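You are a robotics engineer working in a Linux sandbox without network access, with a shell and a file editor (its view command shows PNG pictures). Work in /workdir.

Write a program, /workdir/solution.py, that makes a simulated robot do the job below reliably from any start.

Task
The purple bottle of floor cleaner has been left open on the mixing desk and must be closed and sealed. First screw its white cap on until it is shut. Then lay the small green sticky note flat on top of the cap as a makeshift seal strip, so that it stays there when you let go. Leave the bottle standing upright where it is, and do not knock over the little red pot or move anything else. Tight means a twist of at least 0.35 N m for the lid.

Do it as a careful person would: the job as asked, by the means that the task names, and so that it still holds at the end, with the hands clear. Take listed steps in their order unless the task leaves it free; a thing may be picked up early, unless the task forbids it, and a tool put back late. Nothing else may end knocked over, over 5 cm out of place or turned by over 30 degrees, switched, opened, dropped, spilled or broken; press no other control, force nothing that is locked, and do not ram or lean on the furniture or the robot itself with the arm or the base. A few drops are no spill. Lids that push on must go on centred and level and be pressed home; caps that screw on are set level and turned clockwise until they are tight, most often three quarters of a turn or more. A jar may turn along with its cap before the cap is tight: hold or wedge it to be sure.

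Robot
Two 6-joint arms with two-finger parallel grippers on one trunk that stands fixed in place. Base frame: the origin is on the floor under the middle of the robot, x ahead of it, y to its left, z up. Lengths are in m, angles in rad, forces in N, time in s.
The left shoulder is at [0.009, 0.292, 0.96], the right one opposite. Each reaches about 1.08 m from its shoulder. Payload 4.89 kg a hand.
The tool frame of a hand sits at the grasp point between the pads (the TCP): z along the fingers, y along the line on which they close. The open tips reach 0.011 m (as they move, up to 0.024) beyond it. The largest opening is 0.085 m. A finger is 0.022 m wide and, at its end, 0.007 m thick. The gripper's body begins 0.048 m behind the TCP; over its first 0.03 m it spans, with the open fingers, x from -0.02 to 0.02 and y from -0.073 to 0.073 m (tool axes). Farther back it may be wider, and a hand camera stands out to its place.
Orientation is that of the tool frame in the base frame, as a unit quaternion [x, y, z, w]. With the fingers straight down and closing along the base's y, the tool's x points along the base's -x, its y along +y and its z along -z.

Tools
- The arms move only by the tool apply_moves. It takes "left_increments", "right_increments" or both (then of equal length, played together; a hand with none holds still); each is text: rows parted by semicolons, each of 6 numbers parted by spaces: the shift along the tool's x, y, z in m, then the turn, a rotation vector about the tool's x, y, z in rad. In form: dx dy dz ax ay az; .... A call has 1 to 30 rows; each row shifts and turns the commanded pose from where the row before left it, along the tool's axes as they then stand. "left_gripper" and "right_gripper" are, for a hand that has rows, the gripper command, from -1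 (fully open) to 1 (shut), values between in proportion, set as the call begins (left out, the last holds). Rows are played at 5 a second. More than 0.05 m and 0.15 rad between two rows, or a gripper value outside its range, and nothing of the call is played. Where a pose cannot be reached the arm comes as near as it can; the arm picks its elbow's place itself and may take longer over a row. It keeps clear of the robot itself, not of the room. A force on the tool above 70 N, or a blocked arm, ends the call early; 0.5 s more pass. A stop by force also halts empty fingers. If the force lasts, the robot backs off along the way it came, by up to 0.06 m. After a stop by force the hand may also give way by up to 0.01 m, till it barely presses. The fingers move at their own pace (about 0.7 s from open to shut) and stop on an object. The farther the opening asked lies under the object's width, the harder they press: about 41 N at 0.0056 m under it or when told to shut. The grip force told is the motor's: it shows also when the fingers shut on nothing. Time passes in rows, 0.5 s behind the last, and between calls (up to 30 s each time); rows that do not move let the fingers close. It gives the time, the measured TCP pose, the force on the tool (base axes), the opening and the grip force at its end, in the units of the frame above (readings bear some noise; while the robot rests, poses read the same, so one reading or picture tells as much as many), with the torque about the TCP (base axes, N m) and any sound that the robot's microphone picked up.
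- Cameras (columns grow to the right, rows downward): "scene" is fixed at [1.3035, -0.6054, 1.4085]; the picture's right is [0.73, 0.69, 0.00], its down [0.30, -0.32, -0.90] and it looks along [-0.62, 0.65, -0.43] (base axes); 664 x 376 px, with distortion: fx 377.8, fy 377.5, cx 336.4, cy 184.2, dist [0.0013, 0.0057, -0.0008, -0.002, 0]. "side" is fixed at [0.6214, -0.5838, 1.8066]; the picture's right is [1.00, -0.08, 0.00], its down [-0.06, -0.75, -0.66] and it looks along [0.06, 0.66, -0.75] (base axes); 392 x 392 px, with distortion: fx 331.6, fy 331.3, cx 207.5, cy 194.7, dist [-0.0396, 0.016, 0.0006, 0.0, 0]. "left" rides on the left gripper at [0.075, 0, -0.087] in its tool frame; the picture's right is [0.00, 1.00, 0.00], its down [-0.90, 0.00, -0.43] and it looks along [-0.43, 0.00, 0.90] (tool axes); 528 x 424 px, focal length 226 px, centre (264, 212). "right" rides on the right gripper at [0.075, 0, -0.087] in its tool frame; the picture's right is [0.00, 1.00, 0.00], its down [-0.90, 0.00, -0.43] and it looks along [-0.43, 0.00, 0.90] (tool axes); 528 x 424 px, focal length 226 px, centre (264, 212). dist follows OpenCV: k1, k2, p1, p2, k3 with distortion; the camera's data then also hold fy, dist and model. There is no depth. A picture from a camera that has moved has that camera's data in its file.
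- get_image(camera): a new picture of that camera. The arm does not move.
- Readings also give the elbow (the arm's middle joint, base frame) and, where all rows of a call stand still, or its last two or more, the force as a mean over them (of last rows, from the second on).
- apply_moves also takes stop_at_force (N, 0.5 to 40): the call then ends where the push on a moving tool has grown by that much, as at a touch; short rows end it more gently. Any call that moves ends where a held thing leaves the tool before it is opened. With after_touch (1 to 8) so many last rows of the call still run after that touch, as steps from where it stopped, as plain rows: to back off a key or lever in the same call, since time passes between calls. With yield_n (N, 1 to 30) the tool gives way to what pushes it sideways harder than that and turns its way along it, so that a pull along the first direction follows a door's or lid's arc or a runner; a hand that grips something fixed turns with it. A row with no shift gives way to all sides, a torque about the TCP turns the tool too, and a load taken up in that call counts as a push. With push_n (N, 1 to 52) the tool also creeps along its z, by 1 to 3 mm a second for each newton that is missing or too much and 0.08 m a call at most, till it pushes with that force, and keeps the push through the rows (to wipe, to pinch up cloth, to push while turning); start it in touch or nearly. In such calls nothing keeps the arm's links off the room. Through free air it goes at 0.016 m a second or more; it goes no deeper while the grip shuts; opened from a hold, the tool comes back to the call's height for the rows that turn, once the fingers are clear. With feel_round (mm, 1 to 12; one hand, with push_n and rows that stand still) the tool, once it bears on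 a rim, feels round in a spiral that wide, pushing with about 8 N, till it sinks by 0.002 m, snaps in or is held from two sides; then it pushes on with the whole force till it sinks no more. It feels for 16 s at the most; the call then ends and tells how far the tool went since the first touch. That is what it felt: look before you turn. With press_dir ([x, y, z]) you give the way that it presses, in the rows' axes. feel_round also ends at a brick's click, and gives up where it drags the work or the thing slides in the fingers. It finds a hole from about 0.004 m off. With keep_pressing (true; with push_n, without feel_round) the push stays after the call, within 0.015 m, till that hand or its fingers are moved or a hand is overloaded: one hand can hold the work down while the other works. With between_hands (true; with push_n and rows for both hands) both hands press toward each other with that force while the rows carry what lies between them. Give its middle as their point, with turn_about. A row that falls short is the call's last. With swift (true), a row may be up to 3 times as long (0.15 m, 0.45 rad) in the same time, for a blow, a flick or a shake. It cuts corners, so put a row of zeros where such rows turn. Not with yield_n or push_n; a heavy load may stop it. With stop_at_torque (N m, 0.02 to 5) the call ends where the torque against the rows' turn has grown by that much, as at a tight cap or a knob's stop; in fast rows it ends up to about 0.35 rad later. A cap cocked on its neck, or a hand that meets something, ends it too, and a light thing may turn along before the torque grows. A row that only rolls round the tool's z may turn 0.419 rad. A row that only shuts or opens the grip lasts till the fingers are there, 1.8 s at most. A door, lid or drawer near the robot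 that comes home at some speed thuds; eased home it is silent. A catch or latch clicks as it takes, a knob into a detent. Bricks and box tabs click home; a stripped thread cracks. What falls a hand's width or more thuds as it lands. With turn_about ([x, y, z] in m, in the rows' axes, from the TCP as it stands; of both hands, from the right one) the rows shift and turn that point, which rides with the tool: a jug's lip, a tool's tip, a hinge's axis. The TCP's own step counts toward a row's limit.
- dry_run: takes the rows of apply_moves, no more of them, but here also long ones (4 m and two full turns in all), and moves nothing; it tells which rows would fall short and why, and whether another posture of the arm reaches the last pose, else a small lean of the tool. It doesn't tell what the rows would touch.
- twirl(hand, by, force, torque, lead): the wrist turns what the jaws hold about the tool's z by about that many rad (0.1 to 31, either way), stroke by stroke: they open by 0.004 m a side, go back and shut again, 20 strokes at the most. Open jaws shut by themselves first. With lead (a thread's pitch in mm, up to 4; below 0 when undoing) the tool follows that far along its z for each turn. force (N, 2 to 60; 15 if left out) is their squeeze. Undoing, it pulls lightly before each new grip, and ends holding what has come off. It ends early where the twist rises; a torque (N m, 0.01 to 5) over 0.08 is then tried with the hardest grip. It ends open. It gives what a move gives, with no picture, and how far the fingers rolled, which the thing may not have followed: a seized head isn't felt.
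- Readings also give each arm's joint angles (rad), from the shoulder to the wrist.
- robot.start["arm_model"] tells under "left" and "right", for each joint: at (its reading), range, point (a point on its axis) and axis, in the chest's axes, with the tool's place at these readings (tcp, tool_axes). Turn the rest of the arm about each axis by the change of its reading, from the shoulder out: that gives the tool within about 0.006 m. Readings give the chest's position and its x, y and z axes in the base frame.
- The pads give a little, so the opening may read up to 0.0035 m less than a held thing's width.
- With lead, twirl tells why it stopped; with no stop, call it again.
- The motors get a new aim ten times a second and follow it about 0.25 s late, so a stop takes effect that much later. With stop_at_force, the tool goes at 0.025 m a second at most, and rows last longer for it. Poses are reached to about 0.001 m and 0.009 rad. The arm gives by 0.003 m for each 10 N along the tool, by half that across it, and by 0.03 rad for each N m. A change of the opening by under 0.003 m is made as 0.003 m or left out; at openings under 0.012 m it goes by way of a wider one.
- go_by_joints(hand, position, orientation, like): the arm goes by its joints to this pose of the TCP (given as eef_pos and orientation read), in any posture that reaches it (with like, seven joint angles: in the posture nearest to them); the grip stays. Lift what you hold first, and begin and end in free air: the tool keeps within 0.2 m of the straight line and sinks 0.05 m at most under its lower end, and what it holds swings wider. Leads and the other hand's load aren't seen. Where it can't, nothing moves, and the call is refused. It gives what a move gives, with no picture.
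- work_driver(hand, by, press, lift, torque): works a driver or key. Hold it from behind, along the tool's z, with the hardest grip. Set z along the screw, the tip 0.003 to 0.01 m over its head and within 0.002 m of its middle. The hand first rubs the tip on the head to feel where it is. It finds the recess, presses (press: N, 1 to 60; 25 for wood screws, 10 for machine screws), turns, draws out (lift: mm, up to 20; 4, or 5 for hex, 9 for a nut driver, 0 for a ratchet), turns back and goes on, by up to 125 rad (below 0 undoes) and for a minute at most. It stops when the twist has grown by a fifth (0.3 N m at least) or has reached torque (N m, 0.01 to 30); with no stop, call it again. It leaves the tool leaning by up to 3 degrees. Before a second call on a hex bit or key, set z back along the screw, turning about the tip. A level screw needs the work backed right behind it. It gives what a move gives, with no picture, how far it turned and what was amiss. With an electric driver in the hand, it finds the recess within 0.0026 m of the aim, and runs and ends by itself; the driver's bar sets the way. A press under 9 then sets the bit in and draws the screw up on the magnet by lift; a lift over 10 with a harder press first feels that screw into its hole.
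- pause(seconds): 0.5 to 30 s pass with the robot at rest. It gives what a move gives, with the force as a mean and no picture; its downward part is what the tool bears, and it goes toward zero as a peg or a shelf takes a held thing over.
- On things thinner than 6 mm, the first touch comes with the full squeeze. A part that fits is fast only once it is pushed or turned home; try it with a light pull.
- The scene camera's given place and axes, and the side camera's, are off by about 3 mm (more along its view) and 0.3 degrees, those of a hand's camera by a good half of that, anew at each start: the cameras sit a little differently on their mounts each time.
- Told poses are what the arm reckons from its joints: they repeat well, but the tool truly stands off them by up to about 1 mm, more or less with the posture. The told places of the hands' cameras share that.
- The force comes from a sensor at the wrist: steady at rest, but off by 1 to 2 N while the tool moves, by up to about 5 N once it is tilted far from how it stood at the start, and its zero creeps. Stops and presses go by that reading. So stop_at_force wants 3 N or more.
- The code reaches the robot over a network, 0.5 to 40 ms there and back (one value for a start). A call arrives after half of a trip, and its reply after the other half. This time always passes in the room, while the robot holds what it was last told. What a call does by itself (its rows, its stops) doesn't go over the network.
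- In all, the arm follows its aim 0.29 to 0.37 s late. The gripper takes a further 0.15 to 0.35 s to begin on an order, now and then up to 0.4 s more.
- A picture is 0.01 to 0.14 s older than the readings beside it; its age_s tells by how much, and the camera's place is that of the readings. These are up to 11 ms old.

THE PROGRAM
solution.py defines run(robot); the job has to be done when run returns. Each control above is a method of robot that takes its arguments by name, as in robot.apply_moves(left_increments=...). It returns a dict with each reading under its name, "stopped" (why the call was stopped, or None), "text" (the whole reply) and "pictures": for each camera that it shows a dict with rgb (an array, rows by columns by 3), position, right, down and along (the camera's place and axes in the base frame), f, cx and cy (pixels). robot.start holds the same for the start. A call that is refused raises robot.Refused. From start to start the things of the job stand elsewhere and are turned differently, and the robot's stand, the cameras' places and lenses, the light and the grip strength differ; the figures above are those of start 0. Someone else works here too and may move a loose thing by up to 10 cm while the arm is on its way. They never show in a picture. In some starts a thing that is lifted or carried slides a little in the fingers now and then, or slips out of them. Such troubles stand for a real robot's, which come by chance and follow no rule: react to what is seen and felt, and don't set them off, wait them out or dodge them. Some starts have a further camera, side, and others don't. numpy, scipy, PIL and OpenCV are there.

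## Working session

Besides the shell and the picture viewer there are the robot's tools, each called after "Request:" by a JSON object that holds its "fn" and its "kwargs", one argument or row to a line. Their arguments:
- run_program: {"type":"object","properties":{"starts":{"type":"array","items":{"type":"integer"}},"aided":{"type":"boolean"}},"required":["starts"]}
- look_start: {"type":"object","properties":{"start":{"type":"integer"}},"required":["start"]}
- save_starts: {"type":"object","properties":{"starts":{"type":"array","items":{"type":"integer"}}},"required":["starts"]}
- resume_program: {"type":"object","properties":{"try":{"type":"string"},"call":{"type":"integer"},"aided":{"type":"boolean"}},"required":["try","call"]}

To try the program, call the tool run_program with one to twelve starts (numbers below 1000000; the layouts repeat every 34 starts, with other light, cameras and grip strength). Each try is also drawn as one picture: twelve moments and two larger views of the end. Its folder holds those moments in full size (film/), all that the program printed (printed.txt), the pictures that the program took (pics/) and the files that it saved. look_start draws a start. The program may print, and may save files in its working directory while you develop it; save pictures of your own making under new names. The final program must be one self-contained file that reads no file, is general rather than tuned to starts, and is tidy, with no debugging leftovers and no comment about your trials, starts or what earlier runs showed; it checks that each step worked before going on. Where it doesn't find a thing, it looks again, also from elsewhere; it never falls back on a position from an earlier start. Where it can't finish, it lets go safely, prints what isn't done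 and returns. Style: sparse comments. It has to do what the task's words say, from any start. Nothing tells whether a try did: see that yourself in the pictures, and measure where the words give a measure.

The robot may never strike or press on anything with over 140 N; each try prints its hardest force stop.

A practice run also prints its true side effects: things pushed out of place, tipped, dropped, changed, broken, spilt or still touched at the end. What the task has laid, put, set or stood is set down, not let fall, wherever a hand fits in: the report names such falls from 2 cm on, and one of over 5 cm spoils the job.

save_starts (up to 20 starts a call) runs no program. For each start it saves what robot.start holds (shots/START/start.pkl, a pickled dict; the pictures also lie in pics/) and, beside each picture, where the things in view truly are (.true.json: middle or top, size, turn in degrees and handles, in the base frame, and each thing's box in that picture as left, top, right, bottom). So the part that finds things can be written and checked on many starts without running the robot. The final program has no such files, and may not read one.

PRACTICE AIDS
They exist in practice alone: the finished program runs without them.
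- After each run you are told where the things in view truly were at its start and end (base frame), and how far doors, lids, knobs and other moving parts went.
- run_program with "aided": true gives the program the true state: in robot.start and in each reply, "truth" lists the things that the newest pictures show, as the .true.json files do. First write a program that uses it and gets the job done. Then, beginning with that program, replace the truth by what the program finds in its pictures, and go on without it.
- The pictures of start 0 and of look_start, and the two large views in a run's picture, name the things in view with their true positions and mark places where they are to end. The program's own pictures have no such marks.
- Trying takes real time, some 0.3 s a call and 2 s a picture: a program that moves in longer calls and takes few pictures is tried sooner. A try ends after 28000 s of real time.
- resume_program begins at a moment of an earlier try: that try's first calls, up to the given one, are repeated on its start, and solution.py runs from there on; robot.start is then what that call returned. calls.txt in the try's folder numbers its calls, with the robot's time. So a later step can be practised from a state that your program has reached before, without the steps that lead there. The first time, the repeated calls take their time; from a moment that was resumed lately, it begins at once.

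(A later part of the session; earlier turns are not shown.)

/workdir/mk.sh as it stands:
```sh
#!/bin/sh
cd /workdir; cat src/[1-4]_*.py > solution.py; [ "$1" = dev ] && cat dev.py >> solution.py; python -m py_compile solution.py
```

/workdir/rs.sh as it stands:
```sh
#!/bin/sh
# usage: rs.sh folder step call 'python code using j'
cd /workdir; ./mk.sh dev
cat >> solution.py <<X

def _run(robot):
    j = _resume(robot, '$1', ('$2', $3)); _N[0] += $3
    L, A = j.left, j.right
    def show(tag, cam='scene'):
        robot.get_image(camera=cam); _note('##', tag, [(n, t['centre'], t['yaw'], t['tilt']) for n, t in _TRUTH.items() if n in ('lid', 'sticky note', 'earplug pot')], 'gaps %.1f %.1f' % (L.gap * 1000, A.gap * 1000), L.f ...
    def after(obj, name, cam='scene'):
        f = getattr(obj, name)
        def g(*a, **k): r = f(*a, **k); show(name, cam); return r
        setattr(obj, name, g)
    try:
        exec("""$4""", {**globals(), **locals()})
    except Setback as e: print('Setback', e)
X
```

```bash
cd /workdir && sed -n 1,420p src/4_job.py
```

```text
# The job

Sighting = namedtuple('Sighting', 'shape pose grasp view')


class Job:
    def __init__(self, robot):
        self.robot = robot
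        self.left, self.right = Arm(robot, 'left'), Arm(robot, 'right')
        self.left.other, self.right.other = self.right, self.left
        self.fixed_cameras = [name for name in robot.start['pictures'] if name not in ('left', 'right')]
        self.rim = self.cap = self.note = None
        self.hold = self.cap_rest = self.pinch = None
        self.share_work(self.left)
        self.turned, self.misses = 0.0, 0
        self.undone = ['the cap is not on the bottle', 'the cap is not tight', 'the note is not on the cap']

    @property
    def ceiling(self):
        return self.rim[2] + CEILING

    def run(self):
        self.survey()
        self.retry(self.hold_bottle, self.release_bottle)
        self.retry(self.put_cap_on, self.set_cap_aside, tries=15)
        self.undone.pop(0)
        self.retry(self.screw_cap, self.leave_cap, tries=2)
        self.undone.pop(0)
        self.leave_cap()
        self.release_bottle()
        self.retry(self.move_note, self.leave_note)
        self.undone.pop(0)
        self.attempt(self.leave_note)

    def retry(self, step, back_out, tries=4):
        for left in reversed(range(tries)):
            try:
                return step()
            except (Setback, self.robot.Refused) as trouble:
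                print(f'Setback: {trouble}')
                self.attempt(back_out)
                if not left:
                    raise

    def attempt(self, step, *args):
        with suppress(Setback, self.robot.Refused):
            step(*args)

    def give_up(self):
        if self.hold:
            for step in (self.put_note_back, self.leave_cap, self.release_bottle):
                self.attempt(step)

    # Finding things

    def survey(self):
        views = [View(picture) for picture in self.robot.start['pictures'].values()]
        room = grid((0.75, 0, 1.05), (0.5, 0.9, 0.25), 0.01)
        hint = search(views, NECK, room, 2)[0]
        for swing, dip in ((0, 55), (-35, 50), (35, 50), (0, 80)):
            for arm in (self.left, self.right):
                base = arm.chain.base
                heading = rad(swing) + bearing((arm.home[0] if hint is None else hint) - base)
                if arm.chain.solve(arm.home[0], aim(heading, rad(dip), np.pi), False) is not None:
                    arm.travel(arm.home[0], aim(heading, rad(dip), np.pi), rest=2)
                    views.append(arm.look())
            self.rim = spot(views, [NECK], room)
            if self.rim is not None:
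                self.note = spot(views, [NOTE], layer(self.rim[2] - BOTTLE_HEIGHT + POT_HEIGHT + 0.015, 0.036))
            if self.rim is not None and self.note is not None:
                desk = self.note[2] - POT_HEIGHT
                self.rim[2] = desk + BOTTLE_HEIGHT
                self.cap = spot(views, [CAP, LYING_CAP], layer(desk + CAP_HEIGHT / 2, 0.006))
                if self.cap is not None:
                    return
        missing = [t.name for t, at in ((NECK, self.rim), (CAP, self.cap), (NOTE, self.note)) if at is None]
        raise Setback(f'cannot find the {" or the ".join(missing)}')

    def find_again(self, arm, shapes, last):
        """Searches the whole desk, with the fixed cameras and from several places above it."""
        views = [View(self.robot.get_image(camera=name)['pictures'][name]) for name in self.fixed_cameras]
        self.rise(arm)
        p, R = arm.goal
        aside = cross(UP, level(bearing(R[:, 2])))
        for offset in (0, -0.1, 0.1):
            place = p + offset * aside + UP * abs(offset) / 2
            if arm.chain.solve(place, R, arm.flipped) is not None:
                arm.travel(place, R, arm.flipped, rest=2)
                views.append(arm.look())
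                found = spot(views, shapes, layer(last[2], 0.024 if shapes[0] is NECK else 0.006))
                if found is not None:
                    return np.r_[found[:2], last[2:]]
        raise Setback(f'cannot find the {shapes[0].name}')

    def close_in(self, arm, shapes, pose, plan, far, near, gap, height_sd):
        """Brings a hand to a standoff from a thing, measuring it from two places on the way."""
        above, turns = True, 0
        for _ in range(6):
            grasp = plan(pose)
            if above:
                self.rise(arm)
                arm.travel(*grasp.pose(far[0], self.ceiling - grasp.point[2]), grasp.flipped, gap=gap)
            views = [arm.look_from(*grasp.pose(*far))]
            _, seen, share = recognise(views, shapes, pose, 0.05, height_sd)
            if share < 0.55:
                pose, above = self.find_again(arm, shapes, pose), True
                continue
            better = plan(seen)
            veers = turns < 2 and abs(wrap(better.heading - grasp.heading)) > 0.12
            above, turns = veers or np.linalg.norm(seen[:3] - pose[:3]) > 0.03, turns + veers
            grasp, pose = grasp._replace(point=better.point), seen
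            if above:
                continue
            views.append(arm.look_from(*grasp.pose(*near)))
            shape, seen, share = recognise(views, shapes, pose, 0.025, height_sd)
            if share > 0.5:
                return Sighting(shape, seen, grasp._replace(point=plan(seen).point), views[-1])
        raise Setback(f'cannot get a clear look at the {shapes[0].name}')

    def rise(self, arm, back=0.0, over=CEILING):
        """Draws the hand back and takes it up above the bottle, flattening it if it is steep."""
        if arm.p[2] > self.rim[2] + over - 0.03:
            return
        away, inward = -level(bearing(arm.R[:, 2])), level(bearing(arm.chain.base - arm.p))
        if back:
            poses = [(arm.p + d * (away + UP / 5), arm.R) for d in (back, back / 2, 0)]
            arm.line(*arm.first_reached(poses), step=0.025, may_stop=True)
        R = turn(cross(UP, away), max(np.arcsin(-arm.R[2, 2]) - rad(30), 0)) @ arm.R
        above = np.r_[arm.p[:2], self.rim[2] + over] + 0.03 * away
        arm.line(*arm.first_reached([(above + d * inward, turn(UP, share * angle_about(UP, away, inward)) @ R)
                                     for share in (0, 0.4) for d in (0, 0.03, -0.03, 0.06, -0.06, 0.1)]))

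    def choose(self, arm, grasps, merit, *standoffs):
        for grasp in sorted(grasps, key=merit, reverse=True):
            if arm.reaches(grasp, *standoffs):
                return grasp
        raise Setback(f'the {arm.side} hand cannot reach its place')

    # The bottle

    def hold_bottle(self):
        left = self.left

        def plan(pose):
            self.rim = pose[:3]
            return Grasp(self.rim - UP * 0.036, 0.004, bearing(self.rim - left.chain.base) - rad(8), rad(17), np.pi)

        self.hold = self.close_in(left, [NECK], self.rim, plan, (0.145, 0.17), (0.075, 0.04), 0.085, 0.005).grasp
        left.line(*self.hold.pose(0.048, 0.015))
        left.line(*self.hold.pose(), step=0.01, stop_at_force=5)
        for gap in np.arange(0.073, 0.04, -0.0031):
            left.jaws(gap)
            if left.grip > 8:
                left.jaws(left.gap)
                return left.press(7, 8, keep_pressing=True)
        raise Setback('the left hand missed the bottle')

    def clamp_bottle(self):
        """A hard grip slowly turns the oval bottle, so it is kept for the last stroke."""
        self.left.jaws(0)
        self.left.press(20, 8, keep_pressing=True)

    def release_bottle(self):
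        left = self.left
        if left.p[2] < self.rim[2]:
            left.shift(UP * 0.008, gap=0.085, may_stop=True)
            left.jaws(0.085)
            self.rise(left, 0.09)

    # The cap

    def cap_grasp(self, centre, heading):
        return Grasp(centre + UP * 0.0075, 0.008, heading, rad(28))

    def turning_range(self, centre, *standoffs):
        """The right hand's headings at the start and the end of a clockwise stroke that spares the left hand."""
        def reached(degrees):
            return self.right.reaches(self.cap_grasp(centre, self.hold.heading + rad(degrees)), *standoffs)

        apart = max((list(span) for ok, span in groupby(range(55, 118), reached) if ok), key=len, default=None)
        if not apart:
            raise Setback('the right hand cannot reach the neck')
        end = max(apart[0], apart[-1] - 44, min(65, apart[-1] - 9))
        return self.hold.heading + rad([apart[-1], end])

    def seat_heading(self):
        return self.turning_range(self.rim, (0, 0.026), (0.035, 0.04), (0.11, 0.005), (0.11, CEILING))[0]

    def sight_neck(self):
        right, start = self.right, self.seat_heading()

        def plan(pose):
            return self.cap_grasp(pose[:3], start)

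        self.rim = self.close_in(right, [NECK], self.rim, plan, (0.11, 0.005), (0.045, 0.03), 0.065, 0.004).pose[:3]
        self.rise(right, 0.03)

    def put_cap_on(self):
        right = self.right
        self.sight_neck()
        held_at, start = self.left.p, self.seat_heading()
        grasp = self.find_cap(start)
        in_hand = self.pick_cap(grasp)
        self.rise(right, over=0.06)
        rim = self.rim + (self.left.p - held_at) * [1, 1, 0]
        right.travel(*self.cap_grasp(rim, start).pose(0.035, 0.04), rest=2)
        seen, share = measure([right.look()], CAP, right.p + right.R @ in_hand, 0.012, 0.002)
        if share < 0.35 or not self.holds_cap():
            raise Setback('the cap is not properly in the hand')
        self.seat_cap(rim, seen[:3] - right.p)

    def room_for(self, grasp):
        return min(grasp.clearance(self.rim, BOTTLE_RADIUS), 0.05) + min(grasp.clearance(self.note, NOTE_LENGTH / 2), 0.02)

    def find_cap(self, heading):
        """A grasp on the cap, which is first stood the right way up if it has tumbled."""
        def plan(pose):
            self.cap = pose[:3]
            grasps = [self.cap_grasp(self.cap, h) for h in heading + rad(np.arange(-120, 90, 3))]
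            return self.choose(self.right, grasps, lambda g: self.room_for(g) - 0.01 * abs(g.heading - heading),
                               (-0.005, 0), (0.12, 0.08), (0.12, 0.36), (0.03, 0.27))

        end_on = False
        for _ in range(8):
            seen = self.close_in(self.right, [CAP, LYING_CAP], self.cap, plan, (0.115, 0.08), (0.045, 0.024), 0.065, 0.005)
            if seen.shape is CAP:
                if not seen.view.hollow(self.cap + UP * CAP_HEIGHT / 2, UP):
                    return seen.grasp
                heading, end_on = self.lay_cap_over(seen.grasp), True
            elif end_on or abs(np.cos(seen.pose[3] - seen.grasp.heading)) > 0.6:
                self.tip_cap(seen)
            else:
                heading, end_on = nearest_way(seen.pose[3], bearing(self.cap - self.right.chain.base)), True
        raise Setback('the cap does not stand the right way up')

    def pick_cap(self, grasp):
        """Lifts the cap and tells where its middle is in the tool frame."""
        right = self.right
        right.line(*grasp.pose(), step=0.01, stop_at_force=6)
        right.jaws(0)
        self.cap_rest = grasp
        if not self.holds_cap():
            raise Setback('the right hand missed the cap')
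        in_hand = right.R.T @ (self.cap - right.p)
        right.shift(UP * 0.04, step=0.02)
        return in_hand

    def lay_cap_over(self, grasp):
        """Half a roll of the dipped hand takes an upturned cap onto its side. Tells the heading of its axis."""
        def merit(g):
            too_far = max(np.linalg.norm((g.point - right.chain.base)[:2]) - 0.93, 0)
            detour = 0.01 * abs(g.heading - grasp.heading) + 0.05 * np.linalg.norm(g.point - self.cap)
            return self.room_for(g) - 0.3 * too_far - detour

        right, inward = self.right, level(bearing(self.note[:3] - self.cap))
        grasps = [Grasp(self.cap + UP * 0.01 + shift * inward, 0.008, h, rad(52), np.pi)
                  for h in grasp.heading + rad(np.arange(-50, 51, 10)) for shift in (0, 0.04, 0.08, 0.12)]
        down = self.choose(right, grasps, merit, (0, -0.008), (0, 0.08))
        self.pick_cap(grasp)
        right.line(*grasp.pose(0, 0.08))
        right.travel(*down.pose(0, 0.08))
        self.cap_rest = down
        right.line(*down.pose(0, 0.012), step=0.02)
        right.line(*down.pose(0, -0.008), step=0.003, stop_at_force=4, may_stop=True)
        right.jaws(0.055)
        self.cap = np.r_[down.point[:2], self.cap[2]]
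        right.line(*down.pose(0.04, 0.06), step=0.02)
        return down.heading

    def tip_cap(self, seen):
        """Sweeps a fingertip up the closed end of a lying cap, so that it tips onto its open end."""
        def at(heading, dip, along):
            return Grasp(middle + along * stroke + UP * 0.012 * np.cos(dip), FINGERTIP, heading, dip)

        def merit(g):
            overhang = np.cos(g.dip) * abs(level(g.heading) @ axis)
            return min(self.room_for(g), self.room_for(at(g.heading, g.dip, 0.018)), 0.05) - 0.06 * overhang

        right, axis = self.right, level(seen.pose[3])
        middle = self.cap + UP * (CAP_RADIUS - CAP_HEIGHT / 2)
        facing = axis * np.sign(axis @ (seen.view.at - middle))
        stroke = facing if seen.view.hollow(middle + facing * CAP_HEIGHT / 2, facing) else -facing
        grasps = [at(h, dip, -0.04) for h in seen.grasp.heading + rad(np.arange(-60, 61, 10))
                  for dip in rad([35, 45, 55, 65, 75]) if right.reaches(at(h, dip, 0.018), (0, 0.05))]
        finger = self.choose(right, grasps, merit, (0, 0.06))
        p, R = finger.pose()
        right.shift(UP * 0.04, gap=0)
        right.travel(p + UP * 0.06, R)
        right.line(p, step=0.008, stop_at_force=5)
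        right.shift(-UP * 0.03, step=0.003, stop_at_force=4, may_stop=True)
        on_desk = right.p - UP * 0.011 * (np.cos(finger.dip) + R[:, 2] @ stroke)
        for along, up in ((0.01, 0.02), (0.025, 0.035), (0.04, 0.038), (0.065, 0.04)):
            right.line(on_desk + along * stroke + up * UP, step=0.003, stop_at_force=8)
        self.cap = self.cap + 0.03 * stroke
        right.shift(UP * 0.03)

    def holds_cap(self):
        return abs(self.right.gap - 2 * CAP_RADIUS) < 0.006

    def seat_cap(self, rim, offset):
        right = self.right
        for spiral in (5, 9):
            right.line(rim + UP * 0.026 - offset, step=0.015, rest=2)
            right.shift(-UP * 0.023, step=0.003, stop_at_force=5, may_stop=True)
            if (right.p + offset - rim)[2] > 0.013:
                right.press(10, 3, feel_round=spiral)
            if (right.p + offset - rim)[2] < 0.016 and self.holds_cap():
                right.jaws(0.055)
                self.cap, self.turned = right.p + offset, 0.0
                return self.sight_cap(rim + UP * 0.009)
            right.shift(UP * 0.012, step=0.01)
        raise Setback('the cap does not go onto the neck')

    def sight_cap(self, guess):
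        seen, share = measure([self.right.look()], CAP, guess, 0.012, 0.0015)
        if share < 0.45 or abs(seen[2] - guess[2]) > 0.006:
            raise Setback('the cap is not seen on the neck')
        self.cap = seen[:3]

    def set_cap_aside(self):
        right = self.right
        if self.holds_cap():
            right.shift(UP * 0.03)
            if right.p[2] > self.rim[2]:
                right.travel(*self.cap_rest.pose(0.03, right.p[2] - self.cap_rest.point[2]))
            right.line(*self.cap_rest.pose(0, 0.02))
            right.line(*self.cap_rest.pose(0, -0.005), step=0.005, stop_at_force=4, may_stop=True)
        self.leave_cap()

    def leave_cap(self):
        self.right.jaws(0.06)
        self.rise(self.right, 0.08)

    def sweep(self, start, end, sink=0.0, rows=3):
        poses = [self.cap_grasp(self.cap, h).pose(0, -sink) for h in np.linspace(start, end, rows + 1)[1:]]
        self.right.play(poses + poses[-1:] * 2, may_stop=True)

    def try_stroke(self):
        """Swings the open hand round the cap and tells the headings between which it moves freely."""
        right, (start, end) = self.right, self.turning_range(self.cap, (0.08, 0.05))
        if right.p[2] > self.cap[2] + 0.05:
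            right.travel(*self.cap_grasp(self.cap, start).pose(0.08, 0.05))
            right.line(*self.cap_grasp(self.cap, start).pose(0.06, 0.015))
        right.line(*self.cap_grasp(self.cap, start).pose(), step=0.02, rest=2)
        free = right.force
        self.sweep(start, end, rows=8)
        while np.linalg.norm(right.force - free) > 3.5 and start - end > rad(9):
            end += rad(3)
            right.line(*self.cap_grasp(self.cap, end).pose(), rest=2)
        return start, end

    def screw_cap(self):
        """Turns until the cap is found tight in two grips, since a jolt of the bottle can feign it once."""
        right, (start, end) = self.right, self.try_stroke()
        twist, firm, found_tight, clamped = 0.0, 0, 0, False
        while self.turned < rad(560):
            idle_end = right.load
            right.line(*self.cap_grasp(self.cap, end).pose())
            self.sweep(end, start, rows=int((start - end) / 0.11) + 1)
            self.sight_cap(np.r_[self.cap[:2], self.rim[2] + 0.009 - 0.0007 * self.turned])
            right.line(*self.cap_grasp(self.cap, start).pose(), rest=2)
            idle_start, heading = right.load, start
            right.jaws(0)
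            if not self.holds_cap():
                raise Setback('the right hand missed the cap')
            while heading > end + 1e-3:
                if not clamped and (twist > 0.2 or self.turned > rad(215)):
                    self.clamp_bottle()
                    clamped = True
                step = min(heading - end, rad(10 if twist < 0.13 else 4))
                self.sweep(heading, heading - step, 0.002)
                heading, self.turned = heading - step, self.turned + step
                felt = right.load - idle_start - (idle_end - idle_start) * (start - heading) / (start - end)
                twist = max((felt[3:] + cross(right.p - self.cap, felt[:3]))[2], twist - 0.05); _note(f"{np.degrees(self.turned):.0f}:{twist:.2f}", end=" ")
                firm = firm + 1 if twist > TIGHT_ENOUGH else 0
                if twist > TIGHT or firm == 3:
                    twist, firm, found_tight = 0.25, 0, found_tight + 1
                    break
            if found_tight == 2:
                if self.turned < rad(150):
                    raise Setback('the cap jams before it is down')
                return
            right.jaws(0.055)
            self.sweep(heading, end, rows=int((heading - end) / 0.11) + 1)
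        raise Setback('the cap does not get tight')

    # The note

    def share_work(self, carrier):
        """One hand carries the note, the other helps. The carrier's camera faces away from the helper."""
        self.carrier, self.helper, self.steady = carrier, carrier.other, None
        self.sense = 1 if carrier is self.left else -1

    def carrying(self, middle, heading, dip):
        return Grasp(middle - OVERHANG * level(heading), FINGERTIP, heading, dip, -self.sense * np.pi / 2, self.sense > 0)

    def helping(self, point, ahead, heading, dip):
        return Grasp(point + 0.0055 * level(heading), ahead, heading, dip, 0.0, self.sense < 0)

    def lengthwise(self, pose):
        return nearest_way(pose[3], bearing(pose[:3] - self.left.chain.base) - rad(20))

    def plan_pinch(self, pose):
        self.note, heading = pose, self.lengthwise(pose)
        if self.steady:
            heading = self.steady.heading - self.sense * max(self.sense * (self.steady.heading - heading), rad(70))
        grasps = [self.carrying(pose[:3] + UP * 0.0015, h, rad(21)) for h in heading + rad(np.arange(-30, 31, 3))]
        standoffs = [(0.06, 0.11)] if self.steady else [(0.06, 0.11), (0.11, 0.33)]
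        return self.choose(self.carrier, grasps, lambda g: -abs(g.heading - heading), *standoffs)

    def plan_steady(self, pose):
        self.note, heading = pose, self.lengthwise(pose) + rad(90 if self.helper is self.right else -27)
        foot = pose[:3] - UP * (POT_HEIGHT - 0.0135)
        grasps = [self.helping(foot, 0.022, h, rad(24)) for h in heading + rad(np.arange(-30, 33, 3))]
        return self.choose(self.helper, grasps, lambda g: min(g.clearance(self.rim, BOTTLE_RADIUS), 0.015)
                           - 0.005 * abs(g.heading - heading), (0.1, 0.09), (0.1, 0.36))

    def plan_pin(self, pose):
        def merit(g):
            # With its wrist close to the shoulder, an elbow swings into the other arm's way.
```

```bash
cd /workdir && sed -n '421,$p' src/4_job.py
```

```text
            wrist = g.pose(chain.tool * np.cos(g.dip))[0]
            cramped = max(0.29 - np.linalg.norm((wrist - chain.base)[:2]), 0)
            return -abs(g.heading - heading) - max(rad(30) - g.dip, (g.dip - rad(30)) / 2) - 10 * cramped

        self.cap, chain = pose[:3], self.helper.chain
        heading = self.hold.heading + rad(85) * (self.helper is self.right)
        grasps = [self.helping(self.cap + UP * (CAP_HEIGHT / 2 + 0.01), FINGERTIP, h, rad(dip))
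                  for h in heading + rad(np.arange(-40, 41, 2)) for dip in (20, 25, 30, 45, 55)]
        return self.choose(self.helper, grasps, merit, (-0.005, 0.025), (0.09, 0.03), (0.09, 0.12))

    def plan_lay(self, pin):
        heading = pin.heading - self.sense * rad(84)
        grasps = [self.carrying(self.cap + UP * (CAP_HEIGHT / 2 + 0.009), h, rad(dip))
                  for h in heading + rad(np.arange(-14, 15, 2)) for dip in (0, 4, 8, 12)]
        return self.choose(self.carrier, grasps, lambda g: g.dip - 0.2 * abs(g.heading - heading), (-0.006, 0.02), (0.08, 0.04))

    def move_note(self):
        if not self.pinch:
            self.find_note()
            self.steady_pot()
            self.pinch_note()
            self.peel_note()
        self.lay_note()

    def find_note(self):
        """Measures the note, and gives it to the right hand if the bottle bars that one from the pot."""
        left = self.left
        self.share_work(left)
        for arm in (self.right, left):
            self.rise(arm, 0.07)
            if not arm.flipped:
                arm.travel(*arm.home)
        if len(self.note) < 4:
            self.note = np.r_[self.note, bearing(self.note - left.chain.base) - rad(20)]
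        self.close_in(left, [NOTE], self.note, self.plan_pinch, (0.11, 0.13), (0.05, 0.07), 0.019, 0.004)
        left.shift(UP * 0.05 - 0.05 * level(bearing(left.R[:, 2])))
        for carrier in (left, self.right):
            self.share_work(carrier)
            with suppress(Setback):
                self.steady = self.plan_steady(self.note)
                apart = abs(self.steady.heading - self.plan_pinch(self.note).heading)
                if self.steady.clearance(self.rim, BOTTLE_RADIUS) > 0 and apart > rad(58):
                    return
        raise Setback('there is no room for both hands at the pot')

    def steady_pot(self):
        """The note sticks to the light pot, so the helper holds the pot down."""
        helper = self.helper
        self.steady = self.close_in(helper, [NOTE], self.note, self.plan_steady, (0.1, 0.09), (0.05, 0.01), 0.045, 0.004).grasp
        helper.line(*self.steady.pose(), step=0.01, stop_at_force=6)
        helper.jaws(2 * POT_RADIUS - 0.004)
        if abs(helper.gap - 2 * POT_RADIUS) > 0.003:
            raise Setback(f'the {helper.side} hand missed the pot')

    def pinch_note(self):
        carrier, helper, pinch = self.carrier, self.helper, self.plan_pinch(self.note)
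        if carrier.p[2] > self.rim[2]:
            carrier.travel(*pinch.pose(0.06, self.ceiling - pinch.point[2]), pinch.flipped, gap=0.019)
        views = [carrier.look_from(*pinch.pose(*standoff)) for standoff in ((0.06, 0.11), (0.035, 0.04))]
        seen, share = measure(views, NOTE, self.note, 0.012, 0.003)
        if share < 0.5:
            raise Setback('cannot get a clear look at the note')
        # The helper's fingers centre the pot, which tells the note's distance better than the camera can.
        ray, across = unit(seen[:3] - views[-1].at), helper.R[:, 1]
        seen[:3] += ray * (np.clip((helper.p - seen[:3]) @ across / (ray @ across), -0.007, 0.007) + 0.002 * self.misses)
        pinch = self.plan_pinch(seen)
        carrier.line(*pinch.pose(0.02))
        carrier.line(*pinch.pose(), step=0.005, rest=1, stop_at_force=5, may_stop=True)
        carrier.jaws(0)
        self.pinch = pinch

    def peel_note(self):
        self.carrier.shift(UP * 0.02, step=0.004)
        self.carrier.shift(UP * 0.02 - 0.02 * level(self.pinch.heading), step=0.02)
        self.helper.jaws(0.045)
        self.rise(self.helper, 0.08)

    def lay_note(self):
        carrier, helper = self.carrier, self.helper
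        self.cap = np.r_[self.cap[:2], self.rim[2] + 0.006]
        if carrier is self.right:
            # It lies below the left hand's way to the cap, so it goes first.
            self.rise(carrier, over=0.08)
            carrier.travel(*self.plan_lay(self.plan_pin(self.cap)).pose(0.08, 0.04))
        pin = self.close_in(helper, [CAP], self.cap, self.plan_pin, (0.09, 0.02), (0.045, 0.045), 0.06, 0.003).grasp
        lay, top = self.plan_lay(pin), self.cap + UP * CAP_HEIGHT / 2
        self.rise(carrier, over=0.08)
        carrier.travel(*lay.pose(0.03, 0.035), lay.flipped)
        carrier.line(*lay.pose(0, 0.012), rest=2)
        held = NOTE._replace(hull=NOTE.hull @ turn((0, 1, 0), -lay.dip), cut=(-0.008, -1, -1),
                             yaws=lay.heading + rad(np.arange(-60, 61, 10)))
        seen, share = measure([helper.look()], held, top + UP * (0.021 - OVERHANG * np.tan(lay.dip)), 0.02, 0.002)
        if share < 0.5 and carrier.gap < 0.0002:
            self.pinch, self.misses = None, self.misses + 1
            raise Setback('the note is not in the hand')
        off_centre = np.clip((top - seen[:3]) * [1, 1, 0], -0.01, 0.01) * (share >= 0.5) + 0.002 * level(lay.heading)
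        carrier.line(*lay._replace(point=lay.point + off_centre).pose(), step=0.004, stop_at_force=4, may_stop=True)
        self.pin_note(pin._replace(point=pin.point + 0.003 * level(lay.heading)))
        view = helper.look_from(*pin.pose(0.04, 0.04), gap=0.06)
        seen, share = measure([view], NOTE, top, 0.03, 0.002)
        if share < 0.4 or np.linalg.norm((seen[:3] - top)[:2]) > 0.015:
            raise Setback('the note is not seen on the cap')
        self.pinch = None

    def pin_note(self, pin):
        """The glue clings to the lower finger, so the helper's fingertip keeps the note down as the carrier leaves."""
        carrier, helper = self.carrier, self.helper
        helper.line(*pin.pose(0, 0.02), gap=0, rest=3)
        helper.shift(-UP * 0.03, step=0.003, stop_at_force=4, may_stop=True)
        helper.press(7, 4, keep_pressing=True)
        carrier.shift(UP * 0.005, gap=0.012, step=0.002, rest=2)
        carrier.shift(-0.03 * level(bearing(carrier.R[:, 2])), step=0.006)
        self.rise(carrier, 0.06)
        helper.shift(UP * 0.02, step=0.007)

    def leave_note(self):
        self.carrier.jaws(0 if self.pinch else 0.015)
        self.helper.jaws(max(self.helper.gap, 0.045))
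        for arm in (self.carrier, self.helper):
            self.attempt(self.rise, arm, 0.07)

    def put_note_back(self):
        carrier = self.carrier
        if self.pinch:
            carrier.travel(*self.pinch.pose(0.03, self.ceiling - self.pinch.point[2]), self.pinch.flipped)
            carrier.line(*self.pinch.pose(0, 0.02))
            carrier.line(*self.pinch.pose(), step=0.004, stop_at_force=4, may_stop=True)
            carrier.jaws(0.015)
            self.rise(carrier, 0.05)


def run(robot):
    job = Job(robot)
    try:
        job.run()
    except (Setback, robot.Refused) as trouble:
        job.give_up()
        print(f'Not done: {"; ".join(job.undone)} ({trouble}).')
    else:
        print('The cap is tight and the note lies on it.')
```

```bash
cd /workdir && cat src/2_vision.py && cat dev.py
```

```text
# Vision

def white(r, g, b):
    return np.minimum(np.minimum(r, g), b) / 255


def purple(r, g, b):
    return np.clip((np.minimum(r, b) - g - 2) / 45, 0, 1)


def green(r, g, b):
    return np.clip((g - np.maximum(r, b) - 4) / 16, 0, 1)


def paper(r, g, b):
    """Pale green, which strong light bleaches to white."""
    return np.clip((g - 60) / 160, 0, 1) * (0.8 + 0.3 * green(r, g, b))


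# colour tells the thing from others, tone from its background; hull: the corners of its shape;
# core: points inside it; halo: a radius that is outside it; yaws: the turns to try; cut: where its outline begins.
Thing = namedtuple('Thing', 'name colour tone hull core halo yaws cut', defaults=([0.0], (-1, -1, -1)))
CAP = Thing('cap', white, white, rings((CAP_RADIUS, -0.0115), (0.0193, 0.0105), (0.0183, 0.012)),
            rings((0.014, -0.006), (0.014, 0.009), n=6), 0.031)
LYING_CAP = CAP._replace(hull=CAP.hull[:, ::-1] + UP * (CAP_RADIUS - CAP_HEIGHT / 2), yaws=rad(np.arange(0, 180, 15)))
NECK = Thing('bottle', purple, purple, rings((NECK_RADIUS, -0.012), (NECK_RADIUS, 0.0)),
             rings((0.012, -0.004), (0.014, -0.025), (0.016, -0.06), n=6), 0.026, cut=(-1, -1, -0.0119))
NOTE = Thing('note', green, paper, grid((0, 0, 0), (1, 1, 0), 1) * [NOTE_LENGTH / 2, NOTE_WIDTH / 2, 0],
             rings((0.004, 0.0), (0.008, 0.0), (0.012, 0.0), n=6), 0.034, rad(np.arange(0, 180, 10)))


class View:
    def __init__(self, picture):
        self.rgb = np.asarray(picture['rgb'], np.float32)
        self.at = np.array(picture['position'])
        self.axes = np.array([picture[k] for k in ('right', 'down', 'along')])
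        self.f = np.array([picture['f'], picture.get('fy', picture['f'])])
        self.centre = np.array([picture['cx'], picture['cy']]) - 0.5
        self.dist = picture.get('dist')
        self.maps = {}

    def depth(self, points):
        return np.maximum((points - self.at) @ self.axes[2], 1e-3)

    def project(self, points):
        xy = np.clip((points - self.at) @ self.axes[:2].T / self.depth(points)[..., None], -1.6, 1.6)
        if self.dist is not None:
            k1, k2, p1, p2, k3 = self.dist
            x, y = xy[..., 0], xy[..., 1]
            r2 = x * x + y * y
            bulge = np.maximum(1 + r2 * (k1 + r2 * (k2 + r2 * k3)), 0.7)
            xy = np.stack([x * bulge + 2 * p1 * x * y + p2 * (r2 + 2 * x * x),
                           y * bulge + 2 * p2 * x * y + p1 * (r2 + 2 * y * y)], -1)
        return xy * self.f + self.centre

    def sample(self, pixels, colour=None):
        if colour and colour not in self.maps:
            self.maps[colour] = colour(*cv2.split(self.rgb))
        image = self.maps[colour] if colour else self.rgb
        parts = [cv2.remap(image, pixels[i:i + 30000].astype(np.float32), None, cv2.INTER_LINEAR)
                 for i in range(0, len(pixels), 30000)]
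        return np.concatenate(parts)

    def around(self, places, offsets, colour):
        return self.sample(self.project(places[:, None] + offsets), colour)

    def shows(self, thing, pose):
        return self.around(pose[None, :3], thing.core, thing.colour).mean() > 0.12

    def contrast(self, thing, places):
        """How well the thing would stand out from its surroundings at each place."""
        inside = self.around(places, thing.core, thing.colour)
        halo = rings((thing.halo, 0), n=16)[:, :2] * self.f / self.depth(places)[:, None, None]
        outside = self.sample(self.project(places)[:, None] + halo, thing.colour)
        return np.maximum(inside.mean(1) - outside.mean(1) - 0.5 * (inside.std(1) + outside.std(1)), 0)

    def hollow(self, centre, normal):
        """Whether this end of the cap shows a bright ring round a darker, unevenly lit inside."""
        side = cross(normal, unit(self.at - centre))
        around = rings((1, 0), n=24)[:, :2] @ [unit(side), unit(cross(normal, side))]
        radii = np.array([0.005, 0.01, 0.0145, 0.017, 0.018, 0.019])
        shade = self.sample(self.project(centre + radii[:, None, None] * around), white)
        return np.mean(shade[2] < 0.9 * shade[3:].max(0)) > 0.35 and shade[:2].std() > 0.05 * shade[:2].mean()

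    def outline(self, thing, pose, n=80):
        """Points of the thing that lie on its outline, and the outward normals in the picture."""
        pixels = self.project(posed(thing.hull, pose))
        order = cv2.convexHull(pixels.astype(np.float32), returnPoints=False).ravel()
        order = np.r_[order, order[0]]
        sides = np.diff(pixels[order], axis=0)
        lengths = np.linalg.norm(sides, axis=1)
        run = np.r_[0, np.cumsum(lengths)]
        at = (np.arange(n) + 0.5) / n * run[-1]
        points = np.column_stack([np.interp(at, run, c) for c in thing.hull[order].T])
        side = np.searchsorted(run, at) - 1
        normals = sides[side, ::-1] * [1, -1] / lengths[side, None]
        kept = np.all(points > thing.cut, axis=1)
        points, normals = points[kept], normals[kept]
        if thing is NECK and self.at[2] > pose[2] + 0.02:
            near = bearing(self.at - pose[:3]) + np.linspace(-1.1, 1.1, n // 4)
            arc = NECK_RADIUS * np.array([level(a) for a in near])
            along = np.gradient(self.project(posed(arc, pose)), axis=0)
            points = np.vstack([points, arc])
            normals = np.vstack([normals, [unit([v[1], -v[0]]) for v in along]])
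        return points, normals

    def edge(self, thing, pixels, normals):
        """At each pixel: the colour change, its strength as the thing's edge, and the rise in tone."""
        def at(shift, colour=None):
            return self.sample(pixels + normals * shift, colour)

        inner, outer = at(-1.2), at(1.2)
        change = np.linalg.norm(inner - outer, axis=2)
        behind = (at(-2, thing.tone) + at(-4.5, thing.tone)) / 2 - at(2.5, thing.tone)
        return change, change / (np.linalg.norm(inner + outer, axis=2) + 120) * np.clip(behind / 0.2, 0, 1), behind

    def support(self, thing, pose, shifts):
        """How well the outline lies on edges, for each shift of the pose."""
        points, normals = self.outline(thing, pose, 48)
        _, strength, rise = self.edge(thing, self.project(posed(points, pose) + shifts[:, None]), normals)
        return (np.tanh(strength / 0.15) * (0.5 + 0.5 * np.clip(rise / 0.6, 0, 1))).mean(1)

    def snap(self, thing, pixels, normals, reach):
        """Offset and strength of the best edge along each normal."""
        offsets = np.arange(-reach, reach + 0.1, 0.25)
        change, strength, _ = self.edge(thing, pixels[:, None] + normals[:, None] * offsets[:, None], normals[:, None])
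        best = np.argmax(strength * (1 - 0.6 * (offsets / reach) ** 2), axis=1)
        weights = (np.abs(offsets - offsets[best, None]) < 1.6) * change ** 4 + 1e-9
        return (weights * offsets).sum(1) / weights.sum(1), strength[np.arange(len(best)), best]


def posed(points, pose):
    return points @ turn(UP, pose[3]).T + pose[:3]


def search(views, thing, places, seen_by):
    """The place where the thing stands out best, and its contrast in each view."""
    places = places[sum(view.around(places, thing.core[6], thing.colour)[:, 0] > 0.3 for view in views) >= seen_by]
    if not len(places):
        return None, np.zeros(len(views))
    contrasts = np.array([view.contrast(thing, places) for view in views])
    scores = np.sqrt(contrasts).sum(0) * (1 + (np.sum(contrasts > 0.2, axis=0) >= 2))
    best = np.argmax(scores)
    peak = (scores >= 0.97 * scores[best]) & (np.linalg.norm(places - places[best], axis=1) < 0.02)
    return places[peak].mean(0).astype(float), contrasts[:, best]


def spot(views, shapes, places):
    """The thing's rough place if two views agree on it and one shows its outline, else None."""
    best, best_share = None, 0.85
    for _ in range(10):
        place, contrasts = search(views, shapes[0], places, 2)
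        showing = [view for view, contrast in zip(views, contrasts) if contrast > 0.2]
        if len(showing) < 2:
            break
        for view in showing:
            share = 1 if shapes[0] is NECK else recognise([view], shapes, place, 0.01, 0.003)[2]
            if share > 0.95:
                return place
            if share > best_share:
                best, best_share = place, share
        places = places[np.linalg.norm((places - place)[:, :2], axis=1) > 0.025]
    return best


def layer(height, spread):
    return grid((0.75, 0, height), (0.5, 0.9, spread), 0.006)


def measure(views, thing, guess, span, height_sd):
    """Fits the outline near a guess; gives x, y, z, yaw and the share of the outline that lies on edges."""
    guess = np.r_[guess[:3], 0.0]
    shifts = grid(np.zeros(3), (span, span, 2 * height_sd), 0.002)
    for view in views:
        shifts = shifts[view.around(guess[:3] + shifts, thing.core[::2], thing.tone).mean(1) > 0.2]
        if not len(shifts):
            return guess, 0.0
    poses = [guess + [0, 0, 0, yaw] for yaw in thing.yaws]
    scores = np.array([np.mean([view.support(thing, pose, shifts) for view in views], axis=0) for pose in poses])
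    scores -= 0.02 * ((shifts / [span / 2, span / 2, height_sd]) ** 2).sum(1)
    i, j = np.unravel_index(np.argmax(scores), scores.shape)
    pose = poses[i] + np.r_[shifts[j], 0]
    stiffness = np.diag(1 / np.array([0.02, 0.02, height_sd, 0.5]) ** 2)
    for reach in (4, 3, 3, 2.5, 2.5):
        lhs, rhs = stiffness.copy(), stiffness[2] * (guess[2] - pose[2])
        shares = []
        for view in views:
            points, normals = view.outline(thing, pose)
            pixels = view.project(posed(points, pose))
            offsets, strength = view.snap(thing, pixels, normals, reach)
            slopes = np.column_stack([((view.project(posed(points, pose + d)) - pixels) * normals).sum(1) / 1e-4
                                      for d in np.eye(4) * 1e-4])
            clear = np.clip(strength / 0.12, 0, 1)
            weights = clear / (1 + (3 * offsets / reach) ** 2) / 8
            lhs += slopes.T @ (slopes * weights[:, None])
            rhs += slopes.T @ (offsets * weights)
            shares.append(np.mean(clear * (np.abs(offsets) < 1.2)) * view.shows(thing, pose))
        pose += np.linalg.solve(lhs, rhs)
    return pose, min(shares)


def recognise(views, shapes, guess, span, height_sd):
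    """The shape that fits best, the first one if in doubt, with its pose and share."""
    fits = [(shape, *measure(views, shape, guess, span, height_sd)) for shape in shapes]
    return max(fits, key=lambda fit: fit[2] + 0.04 * (fit[0] is shapes[0]))




# ---- development hooks
import pickle, time
np.set_printoptions(precision=1, suppress=True, linewidth=200)
_LOG, _TRUTH, _OUT, _STATE, _N = [], {}, open('dev.txt', 'w'), [], [0, 0.0]
_NAMES = {'cap': ('lid', 0), 'lying': ('lid', -0.008), 'bottle': ('cleaner bottle', 0.109), 'note': ('sticky note', 0)}
def _note(*a, **k):
    import builtins; builtins.print(*a, **k, file=_OUT, flush=True)
def print(*a):
    import builtins; builtins.print(*a); _note('!!', _N[0], *a)
class _Proxy:
    def __init__(s, robot):
        s._r = robot; s.start = robot.start; s.Refused = robot.Refused; s._keep(robot.start)
    def _keep(s, r):
        for t in r.get('truth') or []: _TRUTH[t['name']] = t
        _N[1] = r.get('time_s', _N[1]); return r
    def __getattr__(s, k):
        f = getattr(s._r, k)
        def g(**kw):
            _N[0] += 1; r = s._keep(f(**kw))
            if r.get('stopped'): _note('      stop', _N[0], r['stopped'][:90])
            if r.get('heard'): _note('      heard', _N[0], r['heard'])
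            return r
        return g
def _true(thing):
    n, dz = _NAMES[thing.name]; t = _TRUTH.get(n)
    return t and (np.array(t['centre']) + UP * dz, t['yaw'], t['tilt'])
_vi = View.__init__
def _vinit(s, p): _vi(s, p); s.pic = p
View.__init__ = _vinit
_measure, _spot = measure, spot
def measure(views, thing, guess, *a):
    pose, share = _measure(views, thing, guess, *a); t = _true(thing)
    if len(_N) > 2: return pose, share
    if thing is LYING_CAP: thing = thing._replace(name='lying'); _note(f'      lying q{share:.2f} yaw {np.degrees(pose[3]):.0f}', end='')
    u = level(bearing(views[-1].axes[2])); M = np.array([u, cross(UP, u), UP]); b = _TRUTH.get('cleaner bottle')
    _note(f'   {len(_LOG)} c{_N[0]} {thing.name}{len(views)} q{share:.2f}', (f'err {M @ (pose[:3] - t[0]) * 1000} tilt {t[2]}' + (f' yaw {np.degrees(wrap(2 * (pose[3] - rad(t[1])))) / 2:.0f}' if thing.name == 'note' else f' y{t[1]:.0f} b{b and b["yaw"]}')) if t else (pose[:3] * 1000).round(1))
    _LOG.append(('measure', [v.pic for v in views], thing.name, np.array(guess), a, t, pose, share)); return pose, share
def spot(views, shapes, places):
    _N.append(1); p = _spot(views, shapes, places); _N.pop(); thing = shapes[0]; t = _true(thing)
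    _note(f'   {len(_LOG)} c{_N[0]} spot {thing.name}{len(views)}', None if p is None else (p - t[0]) * 1000 if t else p * 1000)
    _LOG.append(('spot', [v.pic for v in views], thing.name, places.mean(0), None, t, p)); return p
def _wrap(name):
    f = getattr(Job, name)
    def g(j, *a):
        _note(f'> {name} c{_N[0]} t{_N[1]:.0f}', 'Lgap %.1f Rgap %.1f' % (j.left.gap * 1000, j.right.gap * 1000), 'FL', j.left.force, 'FR', j.right.force)
        _STATE.append((name, _N[0], {k: (tuple(v) if isinstance(v, Grasp) else v) for k, v in vars(j).items() if k not in ('robot', 'left', 'right', 'carrier', 'helper') and not callable(v)}))
        return f(j, *a)
    setattr(Job, name, g)
for _k in ('hold_bottle put_cap_on find_cap lay_cap_over tip_cap pinch_note seat_cap screw_cap clamp_bottle leave_cap release_bottle find_note steady_pot peel_note lay_note pin_note').split(): _wrap(_k)
def _resume(robot, folder, step):
    st = pickle.load(open(f'/workdir/runs/{folder}/state.pkl', 'rb')); now = robot.pause(seconds=0.5)
    robot.start = st['start']; j = Job(robot); j.left.update(now)
    for k, v in [e for e in st['steps'] if e[:2] == step][0][2].items(): setattr(j, k, Grasp(*v) if isinstance(v, tuple) else v)
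    j.carrier, j.helper = (j.left, j.right)[::j.sense]
    return j
_run = run
def run(robot):
    try: _run(_Proxy(robot))
    finally:
        pickle.dump(_LOG, open('log.pkl', 'wb')); pickle.dump({'start': dict(robot.start), 'steps': _STATE}, open('state.pkl', 'wb'))
_pn = Job.pinch_note
def _pinch(j):
    _pn(j); t = _true(NOTE)
    _note('      fixed', j.carrier.side, 'apart %.0f' % np.degrees(j.steady.heading - j.pinch.heading), t and (j.note[:3] - t[0]) * 1000)
Job.pinch_note = _pinch
```

```bash
cd /workdir && ./rs.sh 040_start74 take_note 147 'j.move_note(); j.attempt(j.leave_note)' && tail -20 solution.py && ls runs | tail -20
```

```text
    finally:
        pickle.dump(_LOG, open('log.pkl', 'wb')); pickle.dump({'start': dict(robot.start), 'steps': _STATE}, open('state.pkl', 'wb'))
_pn = Job.pinch_note
def _pinch(j):
    _pn(j); t = _true(NOTE)
    _note('      fixed', j.carrier.side, 'apart %.0f' % np.degrees(j.steady.heading - j.pinch.heading), t and (j.note[:3] - t[0]) * 1000)
Job.pinch_note = _pinch

def _run(robot):
    j = _resume(robot, '040_start74', ('take_note', 147)); _N[0] += 147
    L, A = j.left, j.right
    def show(tag, cam='scene'):
        robot.get_image(camera=cam); _note('##', tag, [(n, t['centre'], t['yaw'], t['tilt']) for n, t in _TRUTH.items() if n in ('lid', 'sticky note', 'earplug pot')], 'gaps %.1f %.1f' % (L.gap * 1000, A.gap * 1000), L.force, A.force)
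    def after(obj, name, cam='scene'):
        f = getattr(obj, name)
        def g(*a, **k): r = f(*a, **k); show(name, cam); return r
        setattr(obj, name, g)
    try:
        exec("""j.move_note(); j.attempt(j.leave_note)""", {**globals(), **locals()})
    except Setback as e: print('Setback', e)
039_start41
039_start42
039_start50
039_start63
039_start64
039_start65
040_start101
040_start163
040_start70
040_start74
040_start76
040_start99
041_start74
042_start163
043_start74
044_start74
045_start74
046_start74
047_start74
048_start74
```

Request:
{"fn": "resume_program", "kwargs": {
  "try": "040_start74",
  "call": 147,
  "aided": true
}}

```text
start 74: the program ran to its end; ended at 261 s after 20 calls; force stops 0; side effects: keyboard is still touched; picture: runs/049_start74/film.png
truly, at the start (base frame, m): cleaner bottle middle [0.689, 0.031, 0.968], turned 127.0 degrees; sticky note middle [0.735, 0.113, 0.894], turned -45.0 degrees; lid middle [0.962, -0.141, 0.853], turned -45.0 degrees
truly, at the end (base frame, m): cleaner bottle middle [0.685, 0.031, 0.968], turned 131.0 degrees; sticky note middle [0.735, 0.113, 0.894], turned -45.0 degrees; lid middle [0.685, 0.031, 1.084], turned 52.0 degrees; earplug pot middle [0.735, 0.113, 0.869], turned -45.0 degrees; desk mat middle [0.633, 0.261, 0.842], turned -45.0 degrees; computer keyboard middle [0.572, 0.293, 0.851], turned -45.0 degrees; reverb fader middle [0.834, 0.318, 0.956], slid to 0.025 (shut 0.0, open 0.085); standing desk middle [0.728, 0.358, 0.798], slid to -0.0 (shut 0.0, open 0.3); controller rewind button middle [0.886, 0.275, 0.956], slid to -0.0 (shut 0.0, open 0.003); controller stop button middle [0.905, 0.255, 0.956], slid to -0.0 (shut 0.0, open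 0.003); master fader middle [0.863, 0.308, 0.965], slid to 0.042 (shut 0.0, open 0.085); backing fader middle [0.82, 0.343, 0.961], slid to 0.0352 (shut 0.0, open 0.085); controller play button middle [0.925, 0.235, 0.956], slid to -0.0 (shut 0.0, open 0.003); controller record button middle [0.945, 0.215, 0.956], slid to -0.0 (shut 0.0, open 0.003); vocal fader middle [0.805, 0.367, 0.965], slid to 0.042 (shut 0.0, open 0.085); pad fader middle [0.783, 0.384, 0.962], slid to 0.0378 (shut 0.0, open 0.085)
truly, parts that move: reverb fader slides from 0 (shut) to 85 (open) mm: 25 at the start, 25 to 25 on the way, 25 at the end; backing fader slides from 0 (shut) to 85 (open) mm: 35.2 at the start, 35.2 to 35.2 on the way, 35.2 at the end; vocal fader slides from 0 (shut) to 85 (open) mm: 42 at the start, 42 to 42 on the way, 42 at the end; master fader slides from 0 (shut) to 85 (open) mm: 42 at the start, 42 to 42 on the way, 42 at the end; pad fader slides from 0 (shut) to 85 (open) mm: 37.8 at the start, 37.8 to 37.8 on the way, 37.8 at the end; keys fader slides from 0 (shut) to 85 (open) mm: 31.8 at the start, 31.8 to 31.8 on the way, 31.8 at the end; controller rewind button slides from 0 (shut) to 3 (open) mm: -0 at the start, -0 to -0 on the way, -0 at the end; controller stop button slides from 0 (shut) to 3 (open) mm: -0 at the start, -0 to -0 on the way, -0 at the end
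Setback the left hand stopped in row 5 (left hand): the force on the tool changed by as much as was asked; the commanded pose now lies on the row's line, as far along as the tool got
```

```bash
cd /workdir && cat runs/049_start74/dev.txt && cat runs/049_start74/calls.txt | tail -25 | cut -c1-200 && ls runs/049_start74/film runs/049_start74/pics
```

```text
> find_note c148 t223 Lgap 85.3 Rgap 60.1 FL [-2.3 -0.6 -2.1] FR [ 0.  -0.1 -1.8]
   0 c156 note1 q1.00 err [-5.3 -1.6  1.9] tilt 0 yaw 0
   1 c158 note2 q0.99 err [-4.6 -1.2  1.2] tilt 0 yaw 0
> steady_pot c159 t246 Lgap 19.2 Rgap 60.1 FL [-1.9 -0.3 -2. ] FR [ 0.1  0.5 -0.1]
   2 c164 note1 q1.00 err [-3.   2.8  2.7] tilt 0 yaw -0
   3 c166 note2 q1.00 err [-1.2  2.7  0.3] tilt 0 yaw 0
      stop 167 stopped in row 5 (left hand): the force on the tool changed by as much as was asked; the c
!! 167 Setback the left hand stopped in row 5 (left hand): the force on the tool changed by as much as was asked; the commanded pose now lies on the row's line, as far along as the tool got
143 217.0 s apply_moves
144 218.5 s apply_moves
145 219.3 s apply_moves
146 220.7 s apply_moves
147 222.4 s apply_moves
148 223.4 s pause
149 228.9 s apply_moves
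150 229.8 s apply_moves
151 233.4 s apply_moves
152 234.3 s apply_moves
153 237.6 s go_by_joints
154 239.1 s apply_moves
155 241.1 s apply_moves
156 241.1 s get_image
157 243.5 s apply_moves
158 243.5 s get_image
159 245.6 s apply_moves
160 247.3 s apply_moves
161 251.1 s apply_moves
162 252.6 s apply_moves
163 255.0 s apply_moves
164 255.0 s get_image
165 257.3 s apply_moves
166 257.3 s get_image
167 260.6 s apply_moves
runs/049_start74/film:
00_221s.png
01_221s.png
02_233s.png
03_233s.png
04_233s.png
05_247s.png
06_247s.png
07_261s.png
08_261s.png
09_261s.png
10_261s.png
11_261s.png

runs/049_start74/pics:
189_left.json
189_left.png
191_left.json
191_left.png
198_left.json
198_left.png
200_left.json
200_left.png
```

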